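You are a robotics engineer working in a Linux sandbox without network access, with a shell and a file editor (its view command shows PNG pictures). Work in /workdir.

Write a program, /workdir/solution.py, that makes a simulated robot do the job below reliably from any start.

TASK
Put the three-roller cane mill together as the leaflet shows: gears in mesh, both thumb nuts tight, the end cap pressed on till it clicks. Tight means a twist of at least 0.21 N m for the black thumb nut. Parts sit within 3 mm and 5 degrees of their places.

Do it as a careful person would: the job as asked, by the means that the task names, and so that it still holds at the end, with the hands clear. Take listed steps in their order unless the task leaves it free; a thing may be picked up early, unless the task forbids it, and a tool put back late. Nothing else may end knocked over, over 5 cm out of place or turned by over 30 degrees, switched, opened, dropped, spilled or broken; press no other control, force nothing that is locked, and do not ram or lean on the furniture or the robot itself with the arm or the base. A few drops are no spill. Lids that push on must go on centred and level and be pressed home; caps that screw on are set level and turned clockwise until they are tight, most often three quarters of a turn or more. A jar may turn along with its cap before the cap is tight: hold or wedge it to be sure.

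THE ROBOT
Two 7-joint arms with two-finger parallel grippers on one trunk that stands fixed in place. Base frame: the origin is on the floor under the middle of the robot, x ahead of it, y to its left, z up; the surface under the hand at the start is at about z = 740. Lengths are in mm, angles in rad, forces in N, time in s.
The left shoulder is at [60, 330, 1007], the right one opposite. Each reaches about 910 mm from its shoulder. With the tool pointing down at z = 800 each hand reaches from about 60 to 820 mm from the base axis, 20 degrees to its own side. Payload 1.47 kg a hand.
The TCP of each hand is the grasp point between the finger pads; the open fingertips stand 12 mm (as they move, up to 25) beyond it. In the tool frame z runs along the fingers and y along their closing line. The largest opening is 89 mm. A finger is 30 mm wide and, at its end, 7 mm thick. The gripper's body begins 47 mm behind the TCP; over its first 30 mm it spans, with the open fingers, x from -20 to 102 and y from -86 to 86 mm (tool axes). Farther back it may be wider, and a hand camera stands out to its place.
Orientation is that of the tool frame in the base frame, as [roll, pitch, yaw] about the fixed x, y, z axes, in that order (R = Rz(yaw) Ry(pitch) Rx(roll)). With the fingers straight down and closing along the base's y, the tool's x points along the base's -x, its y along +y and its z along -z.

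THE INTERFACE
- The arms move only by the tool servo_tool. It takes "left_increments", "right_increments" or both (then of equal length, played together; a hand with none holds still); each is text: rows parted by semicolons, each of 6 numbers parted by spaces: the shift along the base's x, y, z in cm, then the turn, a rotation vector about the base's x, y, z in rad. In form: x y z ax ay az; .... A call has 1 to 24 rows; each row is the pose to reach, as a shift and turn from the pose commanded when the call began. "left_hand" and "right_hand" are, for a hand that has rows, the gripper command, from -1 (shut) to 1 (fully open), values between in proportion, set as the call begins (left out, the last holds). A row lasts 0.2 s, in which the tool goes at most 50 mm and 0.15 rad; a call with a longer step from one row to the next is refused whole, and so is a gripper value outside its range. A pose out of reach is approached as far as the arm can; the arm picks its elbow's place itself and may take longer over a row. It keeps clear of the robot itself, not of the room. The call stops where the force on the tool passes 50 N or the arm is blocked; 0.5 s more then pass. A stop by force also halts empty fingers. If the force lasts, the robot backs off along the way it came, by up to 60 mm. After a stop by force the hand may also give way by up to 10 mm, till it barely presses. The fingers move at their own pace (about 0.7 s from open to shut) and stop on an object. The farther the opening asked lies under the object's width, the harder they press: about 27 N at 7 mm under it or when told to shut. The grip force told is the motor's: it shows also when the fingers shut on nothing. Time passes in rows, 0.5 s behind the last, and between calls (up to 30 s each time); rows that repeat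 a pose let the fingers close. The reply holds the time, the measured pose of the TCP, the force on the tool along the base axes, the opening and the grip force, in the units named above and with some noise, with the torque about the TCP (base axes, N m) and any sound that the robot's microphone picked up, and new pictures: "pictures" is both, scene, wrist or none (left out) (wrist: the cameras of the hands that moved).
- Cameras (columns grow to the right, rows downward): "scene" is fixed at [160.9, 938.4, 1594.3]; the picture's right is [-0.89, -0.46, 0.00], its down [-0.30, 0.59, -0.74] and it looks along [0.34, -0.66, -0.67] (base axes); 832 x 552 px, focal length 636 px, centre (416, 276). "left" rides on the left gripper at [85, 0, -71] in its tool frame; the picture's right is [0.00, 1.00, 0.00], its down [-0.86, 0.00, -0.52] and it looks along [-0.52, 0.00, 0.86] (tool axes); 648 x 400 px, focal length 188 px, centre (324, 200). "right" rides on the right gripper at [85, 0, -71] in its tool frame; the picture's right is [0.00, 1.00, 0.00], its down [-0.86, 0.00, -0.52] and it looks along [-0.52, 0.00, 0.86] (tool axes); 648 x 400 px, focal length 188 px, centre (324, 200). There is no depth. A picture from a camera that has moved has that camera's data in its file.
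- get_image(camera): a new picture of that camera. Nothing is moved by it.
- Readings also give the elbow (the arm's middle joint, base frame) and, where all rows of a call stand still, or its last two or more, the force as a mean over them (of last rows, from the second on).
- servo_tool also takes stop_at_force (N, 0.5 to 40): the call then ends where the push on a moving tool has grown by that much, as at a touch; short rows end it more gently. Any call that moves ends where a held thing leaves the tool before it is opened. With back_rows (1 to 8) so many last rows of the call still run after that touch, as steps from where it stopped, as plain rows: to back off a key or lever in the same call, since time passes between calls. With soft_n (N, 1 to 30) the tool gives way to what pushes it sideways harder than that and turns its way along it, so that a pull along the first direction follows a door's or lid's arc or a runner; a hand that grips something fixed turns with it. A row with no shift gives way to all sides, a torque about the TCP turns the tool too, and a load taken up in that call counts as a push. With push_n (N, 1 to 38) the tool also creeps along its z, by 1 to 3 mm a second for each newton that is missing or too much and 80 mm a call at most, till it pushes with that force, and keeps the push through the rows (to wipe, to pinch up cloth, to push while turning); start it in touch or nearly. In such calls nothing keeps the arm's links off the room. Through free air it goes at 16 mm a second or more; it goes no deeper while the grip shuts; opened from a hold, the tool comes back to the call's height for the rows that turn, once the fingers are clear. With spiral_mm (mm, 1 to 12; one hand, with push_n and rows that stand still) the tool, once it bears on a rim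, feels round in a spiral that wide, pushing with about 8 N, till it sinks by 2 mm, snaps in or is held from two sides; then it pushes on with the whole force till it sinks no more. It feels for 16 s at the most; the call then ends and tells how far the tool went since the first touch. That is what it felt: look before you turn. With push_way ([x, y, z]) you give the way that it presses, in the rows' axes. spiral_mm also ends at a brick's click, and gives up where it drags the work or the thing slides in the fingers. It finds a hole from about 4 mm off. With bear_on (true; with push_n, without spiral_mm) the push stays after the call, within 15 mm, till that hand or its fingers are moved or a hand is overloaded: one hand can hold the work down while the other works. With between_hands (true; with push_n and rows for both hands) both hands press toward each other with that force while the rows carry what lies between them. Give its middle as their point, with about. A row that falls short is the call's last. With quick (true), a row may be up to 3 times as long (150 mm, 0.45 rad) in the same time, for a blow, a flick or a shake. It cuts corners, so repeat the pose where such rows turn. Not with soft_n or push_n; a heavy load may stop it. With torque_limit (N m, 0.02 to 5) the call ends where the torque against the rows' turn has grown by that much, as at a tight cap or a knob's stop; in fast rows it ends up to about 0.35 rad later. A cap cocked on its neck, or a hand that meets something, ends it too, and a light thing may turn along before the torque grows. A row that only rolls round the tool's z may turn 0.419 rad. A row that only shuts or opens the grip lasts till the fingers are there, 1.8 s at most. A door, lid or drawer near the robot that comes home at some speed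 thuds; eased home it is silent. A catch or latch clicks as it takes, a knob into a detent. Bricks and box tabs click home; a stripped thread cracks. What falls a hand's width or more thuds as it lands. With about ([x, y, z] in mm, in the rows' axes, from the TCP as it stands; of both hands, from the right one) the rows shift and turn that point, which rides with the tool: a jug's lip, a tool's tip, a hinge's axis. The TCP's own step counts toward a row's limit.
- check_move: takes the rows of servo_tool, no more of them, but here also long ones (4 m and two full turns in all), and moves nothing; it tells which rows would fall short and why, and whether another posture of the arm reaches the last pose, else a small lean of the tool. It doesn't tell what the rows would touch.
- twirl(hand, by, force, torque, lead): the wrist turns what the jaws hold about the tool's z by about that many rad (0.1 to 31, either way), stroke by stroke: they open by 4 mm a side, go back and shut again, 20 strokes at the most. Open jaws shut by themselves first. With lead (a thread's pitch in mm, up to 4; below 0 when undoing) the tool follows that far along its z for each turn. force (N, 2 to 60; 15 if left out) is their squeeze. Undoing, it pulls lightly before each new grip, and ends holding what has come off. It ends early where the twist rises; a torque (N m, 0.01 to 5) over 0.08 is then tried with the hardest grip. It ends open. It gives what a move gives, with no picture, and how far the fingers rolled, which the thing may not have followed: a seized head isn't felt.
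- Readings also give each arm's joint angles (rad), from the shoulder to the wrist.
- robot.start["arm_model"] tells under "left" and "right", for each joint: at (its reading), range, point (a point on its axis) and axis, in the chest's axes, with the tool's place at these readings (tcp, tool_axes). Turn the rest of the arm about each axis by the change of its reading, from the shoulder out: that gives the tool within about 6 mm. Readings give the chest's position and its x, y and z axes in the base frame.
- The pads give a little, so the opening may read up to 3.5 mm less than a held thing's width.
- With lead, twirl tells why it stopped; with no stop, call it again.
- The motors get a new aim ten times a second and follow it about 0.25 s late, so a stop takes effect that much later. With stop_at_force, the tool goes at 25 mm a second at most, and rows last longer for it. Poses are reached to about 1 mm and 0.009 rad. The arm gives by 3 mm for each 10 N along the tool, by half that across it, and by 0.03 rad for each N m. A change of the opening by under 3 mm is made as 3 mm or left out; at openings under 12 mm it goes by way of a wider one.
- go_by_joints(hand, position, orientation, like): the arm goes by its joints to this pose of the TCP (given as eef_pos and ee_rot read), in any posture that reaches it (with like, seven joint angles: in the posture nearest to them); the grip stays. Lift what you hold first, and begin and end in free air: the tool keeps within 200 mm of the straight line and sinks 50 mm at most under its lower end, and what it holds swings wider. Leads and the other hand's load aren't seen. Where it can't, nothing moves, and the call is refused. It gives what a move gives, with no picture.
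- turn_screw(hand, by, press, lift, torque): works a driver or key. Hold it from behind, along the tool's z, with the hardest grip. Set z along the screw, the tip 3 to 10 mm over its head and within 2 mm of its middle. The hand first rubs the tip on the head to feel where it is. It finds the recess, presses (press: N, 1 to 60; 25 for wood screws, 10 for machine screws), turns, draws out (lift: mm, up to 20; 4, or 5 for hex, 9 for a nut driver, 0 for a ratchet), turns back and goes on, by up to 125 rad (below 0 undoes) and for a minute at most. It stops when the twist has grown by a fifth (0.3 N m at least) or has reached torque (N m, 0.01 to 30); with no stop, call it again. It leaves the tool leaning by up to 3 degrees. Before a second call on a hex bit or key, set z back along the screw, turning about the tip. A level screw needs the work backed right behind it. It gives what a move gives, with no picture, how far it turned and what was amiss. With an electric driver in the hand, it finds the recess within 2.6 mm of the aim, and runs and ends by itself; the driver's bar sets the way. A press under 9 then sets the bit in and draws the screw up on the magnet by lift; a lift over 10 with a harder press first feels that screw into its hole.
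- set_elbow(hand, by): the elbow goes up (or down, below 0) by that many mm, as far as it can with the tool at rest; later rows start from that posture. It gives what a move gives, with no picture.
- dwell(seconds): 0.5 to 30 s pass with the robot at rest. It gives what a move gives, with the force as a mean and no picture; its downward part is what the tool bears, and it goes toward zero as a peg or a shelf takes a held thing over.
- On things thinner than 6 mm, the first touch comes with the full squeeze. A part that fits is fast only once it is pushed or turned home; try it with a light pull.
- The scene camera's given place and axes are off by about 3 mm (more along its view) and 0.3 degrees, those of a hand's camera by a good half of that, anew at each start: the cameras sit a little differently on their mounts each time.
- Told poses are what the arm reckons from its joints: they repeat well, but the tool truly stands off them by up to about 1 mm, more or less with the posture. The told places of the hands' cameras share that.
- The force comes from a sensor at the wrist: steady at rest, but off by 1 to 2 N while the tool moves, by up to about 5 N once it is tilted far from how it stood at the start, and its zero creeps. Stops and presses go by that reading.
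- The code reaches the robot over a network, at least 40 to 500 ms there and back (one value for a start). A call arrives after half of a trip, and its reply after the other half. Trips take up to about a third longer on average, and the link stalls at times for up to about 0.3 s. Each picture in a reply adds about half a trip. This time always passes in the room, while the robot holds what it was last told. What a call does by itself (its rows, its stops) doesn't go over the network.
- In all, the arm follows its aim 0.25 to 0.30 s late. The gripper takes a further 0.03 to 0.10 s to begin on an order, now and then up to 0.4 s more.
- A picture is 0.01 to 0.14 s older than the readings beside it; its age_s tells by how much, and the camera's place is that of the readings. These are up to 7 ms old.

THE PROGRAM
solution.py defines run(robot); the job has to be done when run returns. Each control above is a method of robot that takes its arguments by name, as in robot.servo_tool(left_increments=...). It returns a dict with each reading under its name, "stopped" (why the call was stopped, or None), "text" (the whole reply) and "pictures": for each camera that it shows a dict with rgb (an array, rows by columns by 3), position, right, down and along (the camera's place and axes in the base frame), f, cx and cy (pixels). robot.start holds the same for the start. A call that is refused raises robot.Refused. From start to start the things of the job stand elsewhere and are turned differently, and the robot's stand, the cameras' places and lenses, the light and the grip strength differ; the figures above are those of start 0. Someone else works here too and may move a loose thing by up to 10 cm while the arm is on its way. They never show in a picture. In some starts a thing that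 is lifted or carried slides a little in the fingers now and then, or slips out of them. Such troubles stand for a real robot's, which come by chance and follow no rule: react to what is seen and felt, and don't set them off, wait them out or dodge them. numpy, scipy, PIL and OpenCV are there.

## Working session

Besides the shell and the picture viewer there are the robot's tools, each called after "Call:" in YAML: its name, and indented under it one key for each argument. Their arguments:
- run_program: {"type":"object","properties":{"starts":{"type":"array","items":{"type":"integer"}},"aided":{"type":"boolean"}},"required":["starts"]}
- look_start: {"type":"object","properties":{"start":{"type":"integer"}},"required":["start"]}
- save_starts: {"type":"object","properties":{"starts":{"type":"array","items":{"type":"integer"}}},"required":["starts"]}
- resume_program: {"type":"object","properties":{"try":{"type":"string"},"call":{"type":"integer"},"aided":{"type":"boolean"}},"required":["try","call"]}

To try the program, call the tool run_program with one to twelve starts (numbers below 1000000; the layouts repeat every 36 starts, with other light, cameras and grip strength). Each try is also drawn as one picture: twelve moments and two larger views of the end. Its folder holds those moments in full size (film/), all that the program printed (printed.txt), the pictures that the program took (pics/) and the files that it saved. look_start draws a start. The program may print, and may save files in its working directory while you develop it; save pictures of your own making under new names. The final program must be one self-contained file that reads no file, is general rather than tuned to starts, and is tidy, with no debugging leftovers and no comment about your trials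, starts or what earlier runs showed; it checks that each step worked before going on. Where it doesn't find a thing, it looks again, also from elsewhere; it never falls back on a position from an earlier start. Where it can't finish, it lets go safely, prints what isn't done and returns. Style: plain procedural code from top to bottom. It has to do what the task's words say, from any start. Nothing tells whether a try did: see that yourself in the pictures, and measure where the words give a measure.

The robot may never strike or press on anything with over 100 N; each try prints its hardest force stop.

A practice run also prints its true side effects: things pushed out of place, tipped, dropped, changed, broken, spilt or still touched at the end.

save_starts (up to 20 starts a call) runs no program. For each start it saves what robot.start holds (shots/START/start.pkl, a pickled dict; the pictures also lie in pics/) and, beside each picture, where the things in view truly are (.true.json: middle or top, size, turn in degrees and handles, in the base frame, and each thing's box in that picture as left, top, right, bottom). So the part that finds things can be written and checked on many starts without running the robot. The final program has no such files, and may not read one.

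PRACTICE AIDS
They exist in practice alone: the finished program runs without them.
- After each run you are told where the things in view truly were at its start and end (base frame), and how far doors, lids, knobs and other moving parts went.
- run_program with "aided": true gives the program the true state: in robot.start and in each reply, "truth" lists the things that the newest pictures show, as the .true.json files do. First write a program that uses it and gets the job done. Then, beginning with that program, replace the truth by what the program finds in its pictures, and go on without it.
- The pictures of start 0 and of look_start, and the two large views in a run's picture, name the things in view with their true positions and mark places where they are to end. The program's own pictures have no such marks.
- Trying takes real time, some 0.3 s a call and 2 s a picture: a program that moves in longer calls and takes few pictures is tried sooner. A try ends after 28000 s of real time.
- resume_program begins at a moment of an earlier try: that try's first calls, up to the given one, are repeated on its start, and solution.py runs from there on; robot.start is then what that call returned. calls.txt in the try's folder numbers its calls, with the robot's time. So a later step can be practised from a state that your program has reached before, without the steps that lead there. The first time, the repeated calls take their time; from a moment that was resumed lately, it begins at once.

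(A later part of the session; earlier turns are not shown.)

```bash
cd /workdir && cat src/05* src/20* src/30* src/40*
```

```text
import time as _time
_LOG = []
def _fmt(a):
    if isinstance(a, np.ndarray):
        if a.shape == (4, 4):
            return '<%.1f %.1f %.1f|%.1f %.1f %.1f>' % (*a[:3, 3], *np.degrees(Rotation.from_matrix(a[:3, :3]).as_euler('xyz')))
        return str(np.round(a, 2).tolist())
    if isinstance(a, (float, np.floating)): return '%.2f' % a
    return str(a).replace('np.float64', '').replace('np.float32', '')
def note(*a):
    line = '%6.1f #%d ' % (NOW.get('reading', {}).get('clock', 0), NOW.get('calls', 0)) + ' '.join(_fmt(x) for x in a)
    if 'robot' in NOW:
        with open('log.txt', 'a') as f: f.write(line + '\n')
    _LOG.append(line)

import pickle as _pickle, re as _re
def extra_text():
    t = NOW['reading']['text']
    return ' | '.join(l for l in t.split('\n') if l and not _re.match(r'(clock|left|right|chest|stopped)', l))[:400]
def dev_view(view, hand):
    with open('views.pkl', 'ab') as f:
        _pickle.dump(dict(name=view['name'], hand=hand, opening=gap(hand), held=ARMS[hand]['held'], things=THINGS,
                          mount=ARMS[hand]['mount'], error=ARMS[hand]['mount error']), f)
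def dev_draw(tag, view, items, zoom=3, pad=25):
    P = np.vstack([project(view, outline(s, p, view)[0]) for s, p in items] + [np.zeros((0, 2))])
    if not len(P): return
    lo = np.maximum(P.min(0) - pad, 0).astype(int); hi = np.minimum(P.max(0) + pad, view['size']).astype(int)
    im = (255 * (np.clip(view['image'][lo[1]:hi[1], lo[0]:hi[0]], 0, 255) / 255) ** .75).astype(np.uint8)
    z = min(zoom, 740 / im.shape[1], 500 / im.shape[0]); im = cv2.resize(im, None, fx=z, fy=z, interpolation=cv2.INTER_CUBIC)
    for p in P:
        q = np.maximum(np.round((p - lo + .5) * z - .5).astype(int), 0); im[q[1]:q[1] + 1 + (z > 2.5), q[0]:q[0] + 1 + (z > 2.5)] = (0, 255, 255)
    cv2.putText(im, view['name'][:3] + ' ' + tag, (2, 12), 0, .45, (255, 255, 255))
    cv2.imwrite('fit_%s_%s.jpg' % (view['name'], tag.replace(' ', '_')), im[..., ::-1], [1, 92])
def dev_state():
    with open('state_%03d.pkl' % NOW['calls'], 'wb') as f: _pickle.dump((THINGS, ARMS, NOW['calls'], NOW['reading'] | {'pictures': {}}, {k: v for k, v in NOW.items() if k not in ('robot', 'reading', 'calls', 'upto')}), f)


# ---------------------------------------------------------------- fitting shapes to pictures

def make_view(picture, hand=None, opening=None):
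    """A picture with its camera's pose, corrected by what calibration found."""
    axes = np.c_[picture['right'], picture['down'], picture['along']]
    pose = frame(picture['position'], Rotation.from_matrix(axes).as_matrix())
    view = dict(f=picture['f'], centre=np.array([picture['cx'], picture['cy']]) - 0.5, hand=[],
                image=cv2.GaussianBlur(np.asarray(picture['rgb'], np.float32), (0, 0), 0.6))
    view['size'] = np.array(view['image'].shape[1::-1])
    if hand:
        view['tool'] = pose @ inv(ARMS[hand]['mount'])
        view['hand'] = [(hand_screen(opening), view['tool'])]
        pose = pose @ ARMS[hand]['mount error']
    view.update(pose=pose, back=inv(pose), eye=pose[:3, 3])
    return view


def project(view, points):
    local = apply(view['back'], points)
    return local[..., :2] / np.maximum(local[..., 2:], 1.0) * view['f'] + view['centre']


def in_picture(view, pixels, margin=4):
    return ((pixels > margin) & (pixels < view['size'] - 1 - margin)).all(-1)


def sample(image, pixels):
    """Values of an image at an array of pixel places."""
    flat = pixels.reshape(-1, 2).astype(np.float32)
    padded = np.zeros((len(flat) // 512 + 1, 512, 2), np.float32)
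    padded.reshape(-1, 2)[:len(flat)] = flat
    values = cv2.remap(image, padded, None, cv2.INTER_LINEAR, borderMode=cv2.BORDER_REPLICATE)
    return values.reshape(-1, *image.shape[2:])[:len(flat)].reshape(pixels.shape[:-1] + image.shape[2:])


def edge_field(view):
    """Per pixel, how clear an edge is (0 to 1), as a vector at twice the edge normal's angle."""
    if 'edges' not in view:
        image = np.log(view['image'] + 25)
        gx, gy = (cv2.Sobel(image, cv2.CV_32F, *d, scale=1 / 8) for d in ((1, 0), (0, 1)))
        field = np.dstack([(gx * gx - gy * gy).sum(2), (2 * gx * gy).sum(2)])
        power = norm(field, axis=2, keepdims=True) + 1e-9
        view['edges'] = (field / power * np.sqrt(power) / (np.sqrt(power) + 0.06)).astype(np.float32)
    return view['edges']


def outline(shape, pose, view, others=(), spacing=1.5):
    """The points of a shape's edges that the view should show, and the edges' directions."""
    eye = apply(inv(pose), view['eye'])
    lines = shape['lines'] + [line for solid in shape['solids'] if solid['edged']
                              for line in solid_lines(solid, eye)]
    points, ways = along_lines(lines, spacing * max(60.0, norm(eye - shape['middle'])) / view['f'])
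    points, ways = apply(pose, points), ways @ pose[:3, :3].T
    keep = in_picture(view, project(view, points)) & (apply(view['back'], points)[:, 2] > 15)
    points, ways = points[keep], ways[keep]
    keep = ~hidden(points, view['eye'], [(shape, pose)], -0.25)
    points, ways = points[keep], ways[keep]
    keep = ~hidden(points, view['eye'], list(others) + view['hand'], 0.8)
    return points[keep], ways[keep]


def normals(view, points, ways):
    step = project(view, points + 0.1 * ways) - project(view, points)
    return step[..., ::-1] * [1, -1] / (norm(step, axis=-1, keepdims=True) + 1e-9)


def edge_scores(shape, pose, views, poses, others=(), spacing=2.5):
    """How well the shape's edges, taken as seen at pose, lie on the pictures' edges at each of poses."""
    moves = np.array(poses) @ inv(pose)
    total, count = np.zeros(len(moves)), 0
    for view in views:
        points, ways = outline(shape, pose, view, others, spacing)
        count += len(points)
        for k in range(0, len(moves) if len(points) else 0, 400):
            turns = moves[k:k + 400, :3, :3].transpose(0, 2, 1)
            moved = points @ turns + moves[k:k + 400, None, :3, 3]
            n = normals(view, moved, ways @ turns)
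            field = sample(edge_field(view), project(view, moved))
            agree = field[..., 0] * (n[..., 0] ** 2 - n[..., 1] ** 2) + field[..., 1] * 2 * n[..., 0] * n[..., 1]
            total[k:k + 400] += (agree * np.abs(agree) / (norm(field, axis=-1) + 1e-6)).sum(1)
    return total / max(count, 12)


def steps(reach, step):
    return np.arange(-int(reach / step + 1e-6), int(reach / step + 1e-6) + 1) * step


def search(shape, pose, views, shifts, turns=((0, 0, 0),), others=(), about=None, spacing=2.5):
    """The best of all shifts and turns of a pose, by edge score."""
    about = apply(pose, shape['middle']) if about is None else about
    poses = np.repeat([turned(pose, turn, about) for turn in turns], len(shifts), axis=0)
    poses[:, :3, 3] += np.tile(shifts, (len(turns), 1))
    scores = edge_scores(shape, pose, views, poses, others, spacing)
    return poses[scores.argmax()], scores.max()


def shift_grid(xs, ys, zs=(0.0,), axes=np.eye(3)):
    return np.stack(np.meshgrid(xs, ys, zs), -1).reshape(-1, 3) @ axes.T


def edge_offsets(view, pixels, normal, reach):
    """How far along each normal the picture's edge lies, and a weight for that."""
    offsets = np.arange(-reach - 1, reach + 1.01, 0.5)
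    profile = sample(view['image'], pixels[:, None] + offsets[:, None] * normal[:, None])
    slope = norm(profile[:, 2:] - profile[:, :-2], axis=2)
    peaks = (slope[:, 1:-1] >= slope[:, 2:]) & (slope[:, 1:-1] >= slope[:, :-2])
    best = np.argmax(peaks * slope[:, 1:-1] * np.exp(-0.5 * (offsets[2:-2] / reach) ** 2), 1) + 1
    before, top, after = (slope[np.arange(len(best)), best + k] for k in (-1, 0, 1))
    found = offsets[best + 1] + 0.25 * (before - after) / np.minimum(before - 2 * top + after, -1e-6)
    contrast = top / (profile.mean((1, 2)) + 25)
    weight = np.clip((contrast - 0.04) / 0.12, 0, 1) * np.clip(1 - (found / (reach + 0.3)) ** 2, 0, 1) ** 2
    return np.clip(found, -reach, reach), weight * peaks.any(1)


def refine(shape, pose, views, spread, others=(), axes=np.eye(3), prior=None, reaches=(2.5, 2, 1.5, 1.5, 1, 1)):
    """Moves a pose till the shape's edges lie on the pictures' edges.

    spread tells how far it may be from the prior pose: shifts along and turns about the axes.
    Returns the pose and the share of the edges that were found.
    """
    prior = pose if prior is None else prior
    stiffness = 1 / (np.array(spread, float) + 1e-5) ** 2
    share = 0.0
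    for reach in reaches:
        middle = apply(pose, shape['middle'])
        gap = np.r_[(apply(prior, shape['middle']) - middle) @ axes, rot_vector(prior[:3, :3] @ pose[:3, :3].T) @ axes]
        matrix, vector, weights = np.diag(stiffness), stiffness * gap, [np.zeros(1)]
        for view in views:
            points, ways = outline(shape, pose, view, others)
            if len(points) < 4:
                continue
            pixels, normal = project(view, points), normals(view, points, ways)
            found, weight = edge_offsets(view, pixels, normal, reach)
            motions = [0.01 * a for a in axes.T] + [0.01 * np.cross(a, points - middle) / 100 for a in axes.T]
            rows = np.stack([((project(view, points + m) - pixels) * normal).sum(1) for m in motions], 1)
            rows *= [100, 100, 100, 1e4, 1e4, 1e4]
            matrix, vector = matrix + rows.T @ (rows * weight[:, None]), vector + rows.T @ (weight * found)
            weights.append(weight)
        step = np.linalg.solve(matrix, vector)
        pose = shifted(turned(pose, axes @ step[3:], middle), axes @ step[:3])
        share = np.concatenate(weights).mean()
    return pose, share


# ---------------------------------------------------------------- the hands

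def finger_reach(opening):
    """How far the fingertips stand beyond the TCP; they swing on 55 mm links."""
    return 55 * np.sqrt(1 - ((opening / 2 - 8.93) / 55) ** 2) - 31.85


def hand_screen(opening):
    """The solids of a hand that hide things from its own camera, in the tool frame."""
    tip, solids = finger_reach(opening), [box(-24, 24, -50, 50, -150, -47)]
    for s in (1, -1):
        y = s * opening / 2
        solids += [box(-14.5, 15, y, y + s * 7.6, tip - 38, tip),
                   box(-12, 12, y, y + s * 12, tip - 45, tip - 14),
                   box(-18, 18, y + s * 4, y + s * 33, tip - 90, tip - 34)]
    return dict(solids=solids, middle=np.array([0, 0, -50]), radius=120)


def finger_edges(opening):
    tip, lines = finger_reach(opening), []
    for s in (1, -1):
        y = s * (opening / 2 + 0.08)
        lines += [[[11, y, tip], [-11, y, tip]], [[-14.34, y, tip - 4], [-14.34, y, tip - 30]],
                  [[15, y + s, tip], [15, y + s * 5.5, tip]],
                  [[15, y + s * 7.55, tip - 4], [15, y + s * 7.55, tip - 13]]]
    return dict(solids=[], lines=[np.array(line) for line in lines], middle=np.zeros(3), radius=0)


def calibrate(hand, reading):
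    """Finds from the open fingers in its picture how far a hand's camera stands off its told place."""
    told = make_view(reading['pictures'][hand])
    tool, axes = tool_pose(reading, hand), told['pose'][:3, :3]
    shape = finger_edges(reading[hand + '_opening'])
    pose, _ = search(shape, tool, [told], shift_grid(steps(6, 0.75), steps(6, 0.75), steps(15, 1.5), axes))
    pose, share = refine(shape, pose, [told], [3, 3, 6, 0, 0, 0], axes=axes)
    ARMS[hand]['mount'] = inv(tool) @ told['pose']
    ARMS[hand]['mount error'] = frame((tool[:3, 3] - pose[:3, 3]) @ axes)
    return share > 0.55


def tool_pose(reading, hand):
    return frame(reading[hand + '_eef_pos'], Rotation.from_euler('xyz', reading[hand + '_ee_rot']).as_matrix())


def hand_cloud(opening):
    """Points all over a hand, in the tool frame."""
    tip, fingers, links = finger_reach(opening) + 1, [], []
    for s in (1, -1):
        y = s * opening / 2
        fingers += [box(-15, 15, y, y + s * 8, tip - 14, tip)]
        links += [box(-15, 15, y, y + s * 13, tip - 45, tip - 13), box(-18, 18, y, y + s * 42, tip - 70, tip - 33)]
    body = [box(-24, 24, -66, 66, -77, -44), box(20, 85, -8, 8, -125, -75), box(65, 110, -18, 18, -115, -54)]
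    wrist = [box(-40, 40, -66, 66, -150, -77), cylinder(52, -210, -150), cylinder(68, -320, -210)]
    return np.vstack([cloud(fingers, 4.5), cloud(links + body, 9), cloud(wrist, 16)])


def hand_turn(yaw, tilt=0.0):
    """The fingers point down, or by tilt toward yaw; the camera is on the side of yaw."""
    return rot(UP * yaw) @ rot((0, -tilt, 0)) @ np.diag([1.0, -1, -1])


# ---------------------------------------------------------------- finding things

PLAN_STEP = 3.0
PLAN = np.stack(np.meshgrid(np.arange(205, 960, PLAN_STEP), np.arange(-450, 900, PLAN_STEP), [TABLE], indexing='ij'), -1)[:, :, 0]


def bodies(*but):
    return [(SHAPES[t['kind']], t['pose']) for t in THINGS if not any(t is b for b in but)]


def loose():
    return [thing for thing in THINGS if thing['kind'] != 'bed' and 'seat' not in thing]


def fitted():
    return [thing for thing in THINGS if 'seat' in thing]


def the_bed():
    return next(thing for thing in THINGS if thing['kind'] == 'bed')


def forget(thing):
    THINGS[:] = [kept for kept in THINGS if kept is not thing]


def seen(view, points, others):
    """Which of the points the view shows."""
    result = in_picture(view, project(view, points)) & (apply(view['back'], points)[:, 2] > 15)
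    result[result] = ~hidden(points[result], view['eye'], view['hand'] + others, 1.5)
    return result


def stuff_maps(view):
    """For each stuff, how likely it is at each pixel."""
    if 'stuffs' not in view:
        image = np.log(view['image'] + 6)
        spots = shift_grid(np.arange(300, 800, 12), np.arange(-300, 750, 12), [TABLE])
        spots = spots[seen(view, spots, bodies())]
        spots = spots[np.argsort(norm(spots - view['eye'], axis=1))[:1200]]
        r, g, b = np.moveaxis(image - np.median(sample(image, project(view, spots)), 0), 2, 0)
        colour = np.dstack([(r + g + b) / 3, r - g, g - b])
        odds = {stuff: (1 + (((colour - np.float32(mean)) / np.float32(spread)) ** 2).sum(2) / 6) ** -5
                for stuff, (mean, spread) in COLOURS.items()}
        total = sum(odds.values()) + 1e-4
        view['stuffs'] = {stuff: odds[stuff] / total for stuff in odds}
    return view['stuffs']


def plan_of(views, stuff, height):
    """A plan of the table that tells where the views agree on a stuff at a height."""
    total, weights = 0.0, 0.02
    for view in views:
        if 'worth' not in view:
            pixels = np.stack(np.meshgrid(*[np.arange(1.5, n, 4) for n in view['size']]), -1)
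            rays = np.dstack([(pixels - view['centre']) / view['f'], np.ones(pixels.shape[:2])]) @ view['pose'][:3, :3].T
            free = ~hidden(view['eye'] + 300 * rays.reshape(-1, 3), view['eye'], view['hand'], 3)
            worth = free.reshape(rays.shape[:2]) * np.maximum(0, -rays[..., 2] / norm(rays, axis=2)) ** 3
            view['worth'] = cv2.resize(worth.astype(np.float32), tuple(view['size']))
        lens = np.array([[view['f'], 0, view['centre'][0]], [0, view['f'], view['centre'][1]], [0, 0, 1]])
        cells = np.array([[0, PLAN_STEP, PLAN[0, 0, 0]], [PLAN_STEP, 0, PLAN[0, 0, 1]], [0, 0, TABLE + height], [0, 0, 1]])
        both = cv2.warpPerspective(np.dstack([stuff_maps(view)[stuff] * view['worth'], view['worth']]),
                                   lens @ view['back'][:3] @ cells, PLAN.shape[1::-1],
                                   flags=cv2.INTER_LINEAR | cv2.WARP_INVERSE_MAP)
        total, weights = total + both[..., 0], weights + both[..., 1]
    return total / weights


def height_map(*but):
    """How high things stand on the plan, in cells of half its step."""
    heights = np.zeros(2 * np.array(PLAN.shape[:2]), np.float32)
    for thing in THINGS:
        if not any(thing is other for other in but):
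            points = apply(thing['pose'], SHAPES[thing['kind']]['cloud'])
            np.maximum.at(heights, cells_of(points), points[:, 2] - TABLE)
    return cv2.morphologyEx(heights, cv2.MORPH_CLOSE, np.ones((3, 3), np.uint8))


def table_extent():
    """How far each cell of a height map lies inside the things' outline, and so surely over the table."""
    heights = height_map()
    hull = cv2.convexHull(np.argwhere(heights > 0)[:, ::-1].astype(np.int32))
    return depth_in(cv2.fillConvexPoly(np.zeros(heights.shape, np.uint8), hull, 1))


def depth_in(cells):
    return cv2.distanceTransform(np.uint8(cells), cv2.DIST_L2, 5) * PLAN_STEP / 2


def cells_of(points):
    return tuple(np.clip(np.rint((points[..., k] - PLAN[0, 0, k]) * (2 / PLAN_STEP)).astype(int), 0, 2 * PLAN.shape[k] - 1)
                 for k in (0, 1))


def guesses(shape, rest, views):
    """Rough poses in which a shape, in one of its rests, covers patches of its own colour."""
    stuff = shape['marks'][0][0]
    patches = [apply(rest, cloud([solid], 4.0)) for solid in shape['solids'] if solid['stuff'] == stuff]
    centre = max(patches, key=len).mean(0) * [1, 1, 0]
    heights = {round(h / 4) * 4 for h in np.percentile(patches[0][:, 2], (35, 80))}
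    free = height_map()[::2, ::2] == 0
    plan = np.mean([plan_of(views, stuff, height) for height in heights], 0) * free
    period = shape['period'] if rest[2, 2] > 0.9 else 2 * np.pi
    yaws = np.arange(0, period - 0.01, np.pi / 12) if period > 2 else [0.0]
    half = int(norm((np.vstack(patches) - centre)[:, :2], axis=1).max() / PLAN_STEP) + 7
    plan, fits = np.pad(plan, half, 'edge'), []
    for yaw in yaws:
        inside, hole = np.zeros((2, 2 * half + 1, 2 * half + 1), np.float32)
        for patch in patches:
            cells = ((patch - centre) @ rot(UP * yaw).T)[:, 1::-1] / PLAN_STEP + half
            cv2.fillConvexPoly(inside, cv2.convexHull(np.rint(cells).astype(np.int32)), 1)
        around = cv2.dilate(inside, np.ones((9, 9))) - inside
        hole[half, half] = shape['hole'] * rest[2, 2]
        pattern = inside / inside.sum() - (1.6 if stuff == 'black' else 0.5) * around / around.sum() - hole
        fits.append(cv2.matchTemplate(plan, pattern, cv2.TM_CCORR))
    fit = np.max(fits, 0) * free
    poses, first = [], fit.max()
    for _ in range(7 if half < 20 else 4):
        peak = np.unravel_index(fit.argmax(), fit.shape)
        if fit[peak] < max(0.06, 0.3 * first):
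            break
        yaw = yaws[np.argmax([f[peak] for f in fits])]
        poses += [frame(PLAN[peak], UP * (yaw + flip)) @ frame(-centre) @ rest
                  for flip in ((0, np.pi) if period > 4 else (0,))]
        fit[norm(PLAN - PLAN[peak], axis=2) < max(25, half * PLAN_STEP * 0.6)] = 0
    return poses


def best_views(shape, pose, views, others, count):
    """Those of the views that show a shape best."""
    marks = apply(pose, shape['marks'][0][1])
    worth = np.array([seen(view, marks, others).mean() / norm(view['eye'] - marks.mean(0)) for view in views])
    return [views[k] for k in np.argsort(-worth)[:count] if worth[k] > 0.3 * worth.max()]


def colour_match(shape, pose, views, others):
    """How well the colours bear out a shape at a pose, from 0 to 1; None if it is out of sight."""
    chances = []
    for stuff, marks in shape['marks']:
        marks = apply(pose, marks)
        values = [sample(stuff_maps(view)[stuff], project(view, marks[seen(view, marks, others)])) for view in views]
        if sum(map(len, values)) > 0.3 * len(marks):
            chances.append(np.concatenate(values).mean())
        elif not chances:
            return None
    return chances[0] * (0.5 + 0.5 * np.mean(chances[1:] or [1]))


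def likeness(shape, pose, views, others):
    """How well colours and edges bear out a shape at a pose: about 0.5 if it is there, near 0 if not."""
    edges = edge_scores(shape, pose, views, [pose], others)[0]
    return np.sqrt((colour_match(shape, pose, views, others) or 0) * max(0, edges))


def settle(shape, pose, views, others, reach=9.0, swing=0.15):
    """Fits a thing that rests on the table, from a pose that is up to reach and swing off."""
    free = shape['period'] > 0 or abs(pose[2, 2]) < 0.95
    about = apply(pose, max((marks for _, marks in shape['marks'] if _ == shape['marks'][0][0]), key=len).mean(0))
    step = min(norm(view['eye'] - about) for view in views) / 130
    length = norm(apply(pose, shape['cloud'][::7]) - about, axis=1).max()
    swing = np.pi / 4 if 0 < shape['period'] < 2 else swing
    turns = np.outer(steps(swing * free, 1.5 * step / length), UP)
    pose, _ = search(shape, pose, views, shift_grid(steps(reach, step), steps(reach, step)), turns, others, about)
    along = pose[:3, 0] if shape['period'] or not free else pose[:3, 2]
    tips = len(shape['rests']) > 1 and free
    spread = [5, 5, 1.5 if tips else 0.5, 0, 0.03 * tips, 0.1 * free]
    return refine(shape, pose, views, spread, others, rot(UP * np.arctan2(along[1], along[0])))[0]


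def rests_about(shape, pose):
    """The poses in which a part may have come to rest with its middle where that of the pose is."""
    place = np.r_[apply(pose, shape['middle'])[:2], TABLE]
    return [frame(place, UP * yaw) @ shifted(rest, -apply(rest, shape['middle']) * [1, 1, 0])
            for rest in shape['rests'] for yaw in (np.arange(0, 6.2, np.pi / 6) if quarter_turns(rest) == 1 else [0])]


def clashes(shape, pose, others):
    points = apply(pose, np.vstack([marks for _, marks in shape['marks']]))
    return any((distance(other['solids'], at, points) < -0.5).mean() > 0.08 for other, at in others)


def find(kind, views):
    """Adds to THINGS those of a kind that are missing there and that the views show."""
    shape, others, found = SHAPES[kind], bodies(), []
    for rest in shape['rests']:
        for pose in guesses(shape, rest, views):
            chosen = best_views(shape, pose, views, others, 3)
            if chosen and not clashes(shape, pose, others):
                pose = settle(shape, pose, chosen, others)
                found.append((likeness(shape, pose, chosen, others), pose))
    note('find', kind, [(round(s, 2), p[:3, 3].round().tolist()) for s, p in sorted(found, key=lambda f: -f[0])[:5]])  #DEV
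    for score, pose in sorted(found, key=lambda f: -f[0]):
        if score > LEAST_LIKENESS[kind] and lacking(kind) and not clashes(shape, pose, bodies()):
            THINGS.append(dict(kind=kind, pose=pose))
            THINGS[-1]['score'] = score  #DEV


def lacking(kind):
    known = THINGS + [arm['held'] for arm in ARMS.values() if arm.get('held')]
    return COUNTS.get(kind, 1) - sum(thing['kind'] == kind for thing in known)
```

```bash
cd /workdir && cat src/50* src/60*
```

```text
# ---------------------------------------------------------------- moving the arms

def learn_arm(hand, start):
    model, chest = start['arm_model'][hand], np.array(start['chest position'])
    axes = np.array(model['axis'], float)
    ARMS[hand] = dict(at=np.array(model['at']), limits=np.array(model['range']), points=model['point'] + chest,
                      axes=axes / norm(axes, axis=1, keepdims=True), held=None,
                      tool=frame(model['tcp'] + chest, np.array(model['tool_axes']).T))
    ARMS[hand]['shoulder'] = ARMS[hand]['points'][0]


def forward(hand, joints):
    """The tool's poses for rows of joint angles, and the joints' places and axes."""
    arm, places, axes = ARMS[hand], [], []
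    poses = np.tile(np.eye(4), (len(joints), 1, 1))
    for point, axis, angles in zip(arm['points'], arm['axes'], (joints - arm['at']).T):
        places.append(poses[:, :3, :3] @ point + poses[:, :3, 3])
        axes.append(poses[:, :3, :3] @ axis)
        step = np.tile(np.eye(4), (len(joints), 1, 1))
        step[:, :3, :3] = Rotation.from_rotvec(np.outer(angles, axis)).as_matrix()
        step[:, :3, 3] = point - step[:, :3, :3] @ point
        poses = poses @ step
    return poses @ arm['tool'], np.stack(places, 1), np.stack(axes, 1)


def wrists(poses):
    return poses[..., :3, 3] - 247 * poses[..., :3, 2]


def solve_joints(hand, poses):
    """Joint angles for tool poses, with the elbow straight above the arm, and which of the poses they reach."""
    arm, poses = ARMS[hand], np.array(poses)
    way = wrists(poses) - arm['shoulder']
    joints = np.tile([0, 0.3, 0, 1.5, 0, 1.2, 0], (len(poses), 1))
    joints[:, 0] = np.arctan2(way[:, 1], way[:, 0]) * arm['axes'][0, 2]
    now, _, axes = forward(hand, joints)
    twist = now[:, :3, :3].transpose(0, 2, 1) @ poses[:, :3, :3]
    joints[:, 6] = np.arctan2(twist[:, 1, 0] - twist[:, 0, 1], twist[:, 0, 0] + twist[:, 1, 1]) * (axes[0, 6] @ now[0, :3, 2])
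    for _ in range(16):
        now, places, axes = forward(hand, joints)
        error = np.c_[(poses - now)[:, :3, 3] / 300, np.cross(now[:, :3, :3], poses[:, :3, :3], axis=1).sum(2) / 2]
        moves = np.concatenate([np.cross(axes, now[:, None, :3, 3] - places) / 300, axes], 2)
        moves[:, 2] = 0
        change = (moves @ np.linalg.solve(moves.transpose(0, 2, 1) @ moves + 2e-3 * np.eye(6), error[..., None]))[..., 0]
        joints += change / np.maximum(1, np.abs(change).max(1, keepdims=True) / 0.4)
        joints[:, :6] = np.clip(joints[:, :6], arm['limits'][:6, 0] + 0.04, arm['limits'][:6, 1] - 0.04)
    joints[:, 6] = wrap(joints[:, 6])
    apart = norm((wrists(poses) - ARMS[other_hand(hand)]['shoulder'])[:, :2], axis=1) > 260
    return joints, (np.abs(error).max(1) < 3e-3) & apart & (way[:, 0] > 0)


def spare_reach(hand, poses):
    """How much farther from the shoulder the wrist could be."""
    way, along = wrists(poses) - ARMS[hand]['shoulder'], poses[..., :3, 2]
    ahead = (way * along).sum(-1)
    return 642 - np.hypot(np.sqrt((way * way).sum(-1) - ahead ** 2) - 76, ahead)


def raised(hand, pose, height):
    """The pose at another height, drawn toward the shoulder as far as the arm's reach demands."""
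    pose = shifted(pose, UP * (height - pose[2, 3]))
    inward = (ARMS[hand]['shoulder'] - pose[:3, 3]) * [1, 1, 0]
    for _ in range(100):
        if spare_reach(hand, pose) > 0:
            break
        pose = shifted(pose, 3 * inward / norm(inward))
    return pose


def grown(heights, margin):
    size = 2 * round(margin * 2 / PLAN_STEP) + 1
    return cv2.dilate(heights, cv2.getStructuringElement(cv2.MORPH_ELLIPSE, (size, size)))


def wary_heights():
    """Heights to keep above in free air, which allow for loose parts having been moved."""
    fixed = [thing for thing in THINGS if thing['kind'] in ('bed', 'leaflet') or 'seat' in thing]
    return np.maximum(grown(height_map(), 20), cv2.dilate(height_map(*fixed), np.ones((141, 141))))


def clearance(points, poses, heights):
    """For each pose, how high the points that ride with it stay over a height map."""
    result = []
    for k in range(0, len(poses), 100):
        some = np.array(poses[k:k + 100])
        moved = points @ some[:, :3, :3].transpose(0, 2, 1) + some[:, None, :3, 3]
        result.append((moved[..., 2] - TABLE - heights[cells_of(moved)]).min(1))
    return np.concatenate(result)


def act(control, **arguments):
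    NOW['reading'] = getattr(NOW['robot'], control)(**arguments)
    NOW['calls'] = NOW.get('calls', 0) + 1  #DEV
    return NOW['reading']


def tool(hand):
    return tool_pose(NOW['reading'], hand)


def gap(hand):
    return NOW['reading'][hand + '_opening']


def holding(hand):
    held = ARMS[hand]['held']
    return held is not None and abs(gap(hand) - held['width']) < 4


def laden_cloud(hand):
    """Points all over a hand and what it holds."""
    held = ARMS[hand]['held']
    return np.vstack([hand_cloud(gap(hand))] + ([apply(held['grip'], SHAPES[held['kind']]['cloud'][::3])] if held else []))


def follow(hand, poses, step=45.0, opening=None, **options):
    """Leads the tool through poses, step mm a row at the most. Returns why it was stopped, or None."""
    path = [tool(hand)]
    for pose in poses:
        last = path[-1]
        shift, turn = (pose - last)[:3, 3], rot_vector(pose[:3, :3] @ last[:3, :3].T)
        count = int(max(norm(shift) / step, norm(turn) / 0.125)) + 1
        path += [frame(last[:3, 3] + shift * k / count, rot(turn * k / count) @ last[:3, :3]) for k in range(1, count + 1)]
    if opening is not None:
        options[hand + '_hand'] = float(np.clip(2 * opening / FULL_OPENING - 1, -1, 1))
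    for k in range(0, len(path) - 1, 24):
        rows = [np.r_[(pose - path[k])[:3, 3] / 10, rot_vector(pose[:3, :3] @ path[k][:3, :3].T)] for pose in path[k + 1:k + 25]]
        options[hand + '_increments'] = '; '.join(' '.join('%.4f' % value for value in row) for row in rows)
        stopped = act('servo_tool', **options)['stopped']
        if stopped:
            break
    note('  follow', hand, len(path) - 1, tool(hand), 'err', (tool(hand) - path[-1])[:3, 3], 'F', NOW['reading'][hand + '_force'], 'op', gap(hand), NOW['reading'][hand + '_gripper_force'], 'q', np.round(NOW['reading'][hand + '_joint angles'], 1), stopped or '', extra_text())  #DEV
    if ARMS[hand]['held'] and not holding(hand):
        raise RuntimeError('the %s slipped out of the fingers' % ARMS[hand]['held']['kind'])
    return stopped


def ways_along(poses):
    """How far it is to each pose from the first; a turn counts as a way too."""
    moves = np.diff(poses, axis=0)
    return np.r_[0, np.cumsum(np.maximum(norm(moves[:, :3, 3], axis=1), 130 * norm(moves[:, :3, :3], axis=(1, 2))))]


def lifted(hand, poses, points, heights):
    """A path raised till the points that ride with it clear the heights."""
    ways = ways_along(poses * [[1], [1], [0], [1]])
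    for _ in range(3):
        levels = poses[:, 2, 3] + np.maximum(0, 15 - clearance(points, poses, heights))
        levels = (levels - 1.5 * np.abs(ways - ways[:, None])).max(1)
        poses = np.array([raised(hand, pose, level) for pose, level in zip(poses, levels)])
    return poses


def low_paths(hand, even, points):
    """Paths for carrying a part, first those from which it would fall least far and onto the bare table."""
    held, heights, paths = ARMS[hand]['held'], grown(height_map(), 18), []
    aside, phase = np.cross(UP, (even[-1] - even[0])[:3, 3]), np.linspace(0, np.pi, len(even))
    for bow, sway in shift_grid(steps(0.45, 0.15), steps(0.15, 0.15))[:, :2]:
        path = even.copy()
        path[:, :3, 3] += np.outer(bow * np.sin(phase) + sway * np.sin(2 * phase), aside)
        path[1:-1, 2, 3] = TABLE
        path = lifted(hand, path, points, heights)
        part = (path @ held['grip']) @ np.r_[SHAPES[held['kind']]['middle'], 1]
        risk = 40 + part[:, 2] - TABLE + 100 * (heights[cells_of(part)] > 0) + 10 * np.maximum(0, 20 - NOW['table'][cells_of(part)])
        paths.append((risk[1:] @ np.diff(ways_along(path * [[1], [1], [0], [1]])), path))
    return [path for _, path in sorted(paths, key=lambda p: p[0])]


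def travel(hand, goal, opening=None):
    """Goes over everything to a pose in free air: with a part low and slowly, else high and fast."""
    start, points, held = tool(hand), laden_cloud(hand), ARMS[hand]['held']
    if opening is not None:
        points = np.vstack([points, hand_cloud(opening)])
    ends, roll = solve_joints(hand, [start, goal])[0], NOW['reading'][hand + '_joint angles'][6]
    ends[0, 6] = roll + wrap(ends[0, 6] - roll)
    count = int(ways_along(forward(hand, np.linspace(*ends, 41))[0])[-1] / (16 if held else 30)) + 2
    even = np.array([start, *forward(hand, np.linspace(*ends, count + 1))[0][1:-1], goal])
    for path in low_paths(hand, even, points) if held else [lifted(hand, even, points, wary_heights())]:
        if not held or solve_joints(hand, path[1:-1])[1].all():
            break
    else:
        path = lifted(hand, even, points, wary_heights())
    up, down = ([raised(hand, pose, z) for z in np.linspace(pose[2, 3], top[2, 3], int((top - pose)[2, 3] / 45) + 2)[1:]]
                for pose, top in ((start, path[0]), (goal, path[-1])))
    note('travel', hand, 'heights', np.round(path[::3, 2, 3] - TABLE).astype(int).tolist())  #DEV
    if follow(hand, [*up, *path, *down[::-1], goal], 22 if held else 45, opening):
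        raise RuntimeError('the %s arm was stopped on its way' % hand)
    if not arrived(hand, goal):
        raise RuntimeError('the %s arm fell short' % hand)


def arrived(hand, goal):
    miss = inv(goal) @ tool(hand)
    return norm(miss[:3, 3]) < 5 and norm(rot_vector(miss[:3, :3])) < 0.04


def look(hand):
    picture = NOW['robot'].get_image(camera=hand)['pictures'][hand]
    NOW['calls'] = NOW.get('calls', 0) + 1  #DEV
    view = make_view(picture, hand, gap(hand))
    view['name'] = '%03d_%s' % (NOW['calls'], hand)  #DEV
    held = ARMS[hand]['held']
    if held:
        view['hand'].append((SHAPES[held['kind']], view['tool'] @ held['grip']))
    dev_view(view, hand)  #DEV
    return view


def outward(hand, place):
    way = place - ARMS[hand]['shoulder']
    return np.arctan2(way[1], way[0])


def park(hand):
    """Takes a hand out of the way, and unwinds its shoulder if that has twisted."""
    place = ARMS[hand]['shoulder'] + [400, 190 * np.sign(ARMS[hand]['shoulder'][1]), 60]
    pose = frame(place, hand_turn(outward(hand, place)))
    if not arrived(hand, pose):
        travel(hand, pose)
    if twisted(hand):
        act('go_by_joints', hand=hand, position=place.tolist(), like=solve_joints(hand, [pose])[0][0].tolist(),
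            orientation=Rotation.from_matrix(pose[:3, :3]).as_euler('xyz').tolist())
        note('UNWOUND', hand, tool(hand), np.round(NOW['reading'][hand + '_joint angles'], 1), NOW['reading']['stopped'])  #DEV


def twisted(hand):
    return abs(NOW['reading'][hand + '_joint angles'][2]) > 1.0


def make_way(hand):
    """Gets both arms ready for this one to work."""
    park(other_hand(hand))
    if twisted(hand):
        park(hand)


def other_hand(hand):
    return HANDS[hand == 'left']


# ---------------------------------------------------------------- choosing how to hold and where to put

def make_hold(width, point, tilt, across, depth, yaw=0.0, cost=4.0, seats=False):
    """A way to hold a part by a width: its point lies across from the pads' middle, and depth behind their tips.

    grip is the part's pose in the tool frame. seats tells whether the part can be fitted so.
    """
    turn = hand_turn(yaw, tilt)
    return dict(grip=inv(frame(point - turn @ [across, 0, finger_reach(width) - depth], turn)),
                width=width, cost=cost, seats=seats)


def top_hold(width, floor, tilt=0.0, yaw=0.0, x=0.0, cost=0.0, seats=True):
    """A hold from above at x, with the fingertips down to floor."""
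    across = max(-8, -16 * tilt)
    height = floor + 5 * np.cos(tilt) + (11 + across) * np.sin(tilt) + 4
    return make_hold(width, np.array([x, 0, height]), tilt, across, 8, yaw, cost + 4 * tilt, seats)


def side_holds(width, z, rows, x=0.0, yaw=0.0):
    """Holds across a round part's axis, for one that lies or is upside down; each row gives tilt, across and depth."""
    return [make_hold(width, np.array([x, 0, z]), *row, yaw, 4 + k / 4) for k, row in enumerate(rows)]


TILTS = (0.0, 0.25, 0.5, 0.7)
ROLLER_HOLDS = [top_hold(16, 79, tilt) for tilt in TILTS] + side_holds(
    45.4, 52, [(-0.8, 0, 14.5), (1.05, 0, 14.5), (1.57, 0, 14.5), (2.0, 0, 14.5), (2.34, 0, 14.5), (-1.15, 0, 14.5)])
HOLDS = {
    'dark roller': ROLLER_HOLDS,
    'pale roller': ROLLER_HOLDS,
    'pillar': [top_hold(24, 52, tilt) for tilt in TILTS]
    + side_holds(24, 52, [(-0.8, -7, 8), (1.05, 6, 7.5), (1.57, 0, 9), (2.1, -6, 7.5), (2.34, -7, 8)]),
    'plate': [top_hold(40, 2, tilt, 0, x, abs(x) / 20, not tilt) for tilt in TILTS for x in (0, -30, 30)],
    'bush': [top_hold(32, 13.5)] + [top_hold(32, 8, tilt, seats=False) for tilt in TILTS[1:]]
    + side_holds(32, 17.5, [(1.57, 0, 10), (1.21, 0, 9), (2.1, -4, 9), (-1.0, -4, 9)])
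    + side_holds(22, 5, [(-1.99, -9, 4.5), (np.pi, 0, 6), (-2.6, -8, 5)]),
    'nut': [top_hold(32, 4, tilt, seats=not tilt) for tilt in TILTS]
    + side_holds(31.4, 9.5, [(1.57, -5, 8), (2.1, -5, 8), (-1.0, -5, 8)])
    + side_holds(31.4, 7.5, [(-1.99, -9, 4.5), (np.pi, 0, 5.5), (-2.6, -9, 4.5)]),
    'gear': [top_hold(54.8, 1.5, tilt, k * np.pi / 6, seats=not tilt) for tilt in TILTS for k in range(3)],
    'crank': [top_hold(16, 5, tilt, np.pi, 31, seats=not tilt) for tilt in TILTS]
    + [top_hold(16, 6, tilt, yaw, 45, 2, False) for tilt in TILTS for yaw in (0, np.pi)]
    + [hold for yaw in (np.pi / 2, -np.pi / 2)
       for hold in side_holds(24, 44, [(1.05, 6, 7.5), (1.57, 0, 9), (2.1, -6, 7.5), (-1.0, -6, 7.5)], 118, yaw)],
    'cap': [top_hold(22, 3, tilt, seats=not tilt) for tilt in TILTS]
    + side_holds(22, 7, [(1.57, -6, 7), (2.1, -7, 6), (-1.0, -7, 6), (-1.99, -9, 4.5), (np.pi, 0, 7), (-2.6, -9, 4.5)]),
}
# How each part may be turned when it is put down. A squat one that is let go at a lean falls onto its foot.
LANDINGS = {kind: [(0, 0, 0)] for kind in HOLDS}
LANDINGS.update({kind: [(0, sign * pitch, 0) for pitch in pitches for sign in (1, -1)[:1 + (0 < pitch < 3)]] for kind, pitches in (
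    ('dark roller', (0, np.pi / 2)), ('pale roller', (0, np.pi / 2)), ('pillar', (0, np.pi / 2)),
    ('bush', (0, 0.42, np.pi / 2, 1.21, np.pi)), ('nut', (0, 0.6, np.pi / 2, np.pi)), ('cap', (0, 0.6, np.pi / 2, 1.77, np.pi)))})
LANDINGS['crank'] = [rot_vector(rest[:3, :3]) for rest in SHAPES['crank']['rests'][1:]]
SPARE_OPENING = 14
REGRIP = 8.0       # the cost of putting a part down and taking it anew
FIRST_TURN = 1.5   # how far a nut is turned onto its thread before it is first let go


def alike(pose, period, ends=(np.eye(4),)):
    """A part's pose, and those turned about its axis, or end for end, that are as good."""
    return [pose @ end @ frame(turn=UP * a) for end in ends for a in np.arange(0, 2 * np.pi - 0.01, period or np.pi / 12)]


def poses_of(thing):
    return alike(thing['pose'], SHAPES[thing['kind']]['period'], SHAPES[thing['kind']]['ends'])


def room_maps(heights):
    return [grown(heights, margin) for margin in (1.5, 4.5, 9, 15)]


def rate(hand, poses, points, rooms, lift):
    """The cost of each tool pose, from its room among the heights and the arm's ease; inf if it can't be."""
    poses, costs = np.array(poses), np.full(len(poses), np.inf)
    above = poses.copy()
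    above[:, 2, 3] += lift
    fit = np.flatnonzero((spare_reach(hand, poses) > 0) & (spare_reach(hand, above) > 0)
                         & (poses[:, 2, 2] < -0.35) & (np.abs(poses[:, 2, 1]) < 0.3))
    if len(fit):
        fit = fit[clearance(points, poses[fit], rooms[0]) > -0.5]
    if len(fit):
        joints, reached = solve_joints(hand, poses[fit])
        roll, now = joints[:, 6], NOW['reading'][hand + '_joint angles'][6]
        room = sum(clearance(points, poses[fit], heights) > -0.5 for heights in rooms[1:])
        costs[fit] = (np.array([9, 3, 1, 0])[room] + 0.2 * np.abs(roll - now) + np.maximum(0, np.abs(roll) - 2)
                      + 0.7 * np.abs(joints[:, 4]) + 3 * np.maximum(0, joints[:, 3] - 2.7) + 20 * np.abs(poses[fit, 2, 1])
                      + np.maximum(0, 1 - spare_reach(hand, above[fit]) / 12))
        costs[fit[~reached | (np.abs(roll) > 2.75)]] = np.inf
    return costs


def costs_of(hand, hold, poses, rooms, lift=50, points=np.zeros((0, 3))):
    """The cost of each of a part's poses for a hand with that hold."""
    if 'cloud' not in hold:
        hold['cloud'] = hand_cloud(hold['width'] + SPARE_OPENING)
    return rate(hand, np.array(poses) @ inv(hold['grip']), np.vstack([hold['cloud'], points]), rooms, lift)


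def cheapest(costs, poses):
    return costs.min(), poses[costs.argmin()]


def best_pick(hand, hold, thing, rooms):
    return cheapest(costs_of(hand, hold, poses_of(thing), rooms), poses_of(thing))


def seats_for(kind, x):
    """The poses in which a part is in its place on the bed."""
    yaw = np.pi / 12 if kind == 'gear' and x else 0.0
    return alike(the_bed()['pose'] @ upright(x, 0, SEAT_HEIGHTS[kind], yaw), SHAPES[kind]['period'])


def roller_under(seat):
    return min((thing for thing in THINGS if thing['kind'] in SQUARES), key=lambda t: norm((t['pose'] - seat)[:2, 3]))


def on_square(seat):
    """The pose above a seat in which a gear or the crank has just slipped onto its roller's square."""
    roller = roller_under(seat)
    top = apply(roller['pose'], SQUARES[roller['kind']]['lines'][0][0])[2]
    return upright(*seat[:2, 3], top - 9, yaw_of(seat) + wrap(yaw_of(roller['pose']) - yaw_of(seat), np.pi / 2))


def best_seat(hand, hold, kind, x, heights):
    if not hold['seats']:
        return np.inf, None
    seats, heights = seats_for(kind, x), heights.copy()
    heights[cells_of(apply(seats[0], cloud([cylinder(hold['width'] / 2, 0, 0)], 1.0)))] = 0
    rooms = room_maps(heights)
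    costs = costs_of(hand, hold, seats, rooms, mate_height(seats[0]) + 15 - seats[0][2, 3])
    if kind in ('gear', 'nut'):
        turned_seats = [on_square(seat) if kind == 'gear' else seat @ frame(turn=-UP * FIRST_TURN) for seat in seats]
        costs = np.maximum(costs, costs_of(hand, hold, turned_seats, rooms, 25))
    return cheapest(costs, seats)


def mate_height(seat):
    """The height of what stands on the bed at a seat."""
    return TABLE + grown(height_map(*loose()), 9)[cells_of(seat[:3, 3])]


def builder():
    """The hand nearest to the mill."""
    return min(HANDS, key=lambda hand: norm(ARMS[hand]['shoulder'] - the_bed()['pose'][:3, 3]))


def landings(hold, kind):
    """The poses about the origin in which a part so held can be put down, the most upright first."""
    shape, result = SHAPES[kind], []
    for turn in LANDINGS[kind]:
        pose = resting(shape['cloud'], turn)
        pose = shifted(pose, -apply(pose, shape['middle']) * [1, 1, 0])
        at = pose @ inv(hold['grip'])
        if at[2, 2] < -0.35 and abs(at[2, 1]) < 0.1 and apply(at, hand_cloud(hold['width'] + SPARE_OPENING))[:, 2].min() > 0:
            result.append(pose)
    return sorted(result, key=lean_of)


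def onward_costs(kind, poses, rooms):
    """The cost of taking a part again at each of like poses, in a hold that gets it a stage further."""
    left = quarter_turns(poses[0])
    holds = [hold for hold in HOLDS[kind] if any(quarter_turns(pose) < left for pose in landings(hold, kind))] or HOLDS[kind][:1]
    costs = np.full(len(poses), np.inf)
    for hold in holds:
        for spin in (0, np.pi)[:1 + (SHAPES[kind]['period'] < 4)]:
            costs = np.minimum(costs, costs_of(builder(), hold, np.array(poses) @ frame(turn=UP * spin), rooms))
    return costs


def clear_spots(hand, radius, heights):
    """Places on the table, apart from each other, that have room and are handy for this hand and the builder."""
    room, inside = depth_in(heights == 0)[::2, ::2], NOW['table'][::2, ::2]
    near, far = (norm((PLAN - ARMS[h]['shoulder'])[..., :2], axis=2) for h in (builder(), hand))
    worth = (np.minimum(room, 90) - np.maximum(0, near - 600) - np.maximum(0, 400 - near) - np.maximum(0, far - 600) / 4
             - norm(PLAN - tool(hand)[:3, 3], axis=2) / 20)
    worth[(inside < min(radius, 70) + 20) | (near > 660) | (room < 40)] = -np.inf
    spots = []
    while len(spots) < 14 and worth.max() > -np.inf:
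        spots.append(PLAN[np.unravel_index(worth.argmax(), worth.shape)])
        worth[norm(PLAN - spots[-1], axis=2) < 55] = -np.inf
    return spots


def best_spot(hand, hold, kind, heights, limit=np.inf):
    """Where and how a hand best puts a part down, to be taken again: the cost from there on, and the pose."""
    shape, rooms, best = SHAPES[kind], room_maps(heights), (limit, None)
    spots = clear_spots(hand, shape['radius'], heights)
    for landing in landings(hold, kind):
        least = REGRIP * (1 + 2 * quarter_turns(landing)) + (0 < quarter_turns(landing) * abs(lean_of(landing) - np.pi / 2) < 1)
        points = apply(hold['grip'], shape['cloud'][::3] + 2 * landing[2, :3])
        for spot in spots:
            if best[0] < least + 3:
                break
            poses = [pose @ landing for pose in alike(frame(spot), 0)]
            costs = least + costs_of(hand, hold, poses, rooms, 50, points)
            if costs.min() < best[0] and (quarter_turns(landing) or shape['period'] > 2):
                costs += onward_costs(kind, poses, rooms)
            best = min(best, cheapest(costs, poses), key=lambda b: b[0])
    return best if best[1] is not None else (np.inf, None)


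def choose_hold(thing, x, hands=HANDS, limit=np.inf):
    """The hand and hold that best get a thing to its seat, or else to a spot on the way: cost, hand, hold."""
    best, heights = (limit, None, None), height_map(thing)
    rooms = room_maps(heights)
    for hold in sorted(HOLDS[thing['kind']], key=lambda h: h['cost']):
        for hand in hands:
            cost = hold['cost'] + (hand != builder()) + hold.get(hand + ' failed', 0)
            if cost < best[0]:
                cost += best_pick(hand, hold, thing, rooms)[0]
            if cost < best[0]:
                onward = best_seat(hand, hold, thing['kind'], x, heights)[0]
                if REGRIP < min(onward, best[0] - cost):
                    onward = min(onward, best_spot(hand, hold, thing['kind'], heights, best[0] - cost)[0])
                best = min(best, (cost + onward, hand, hold), key=lambda b: b[0])
    return best
```

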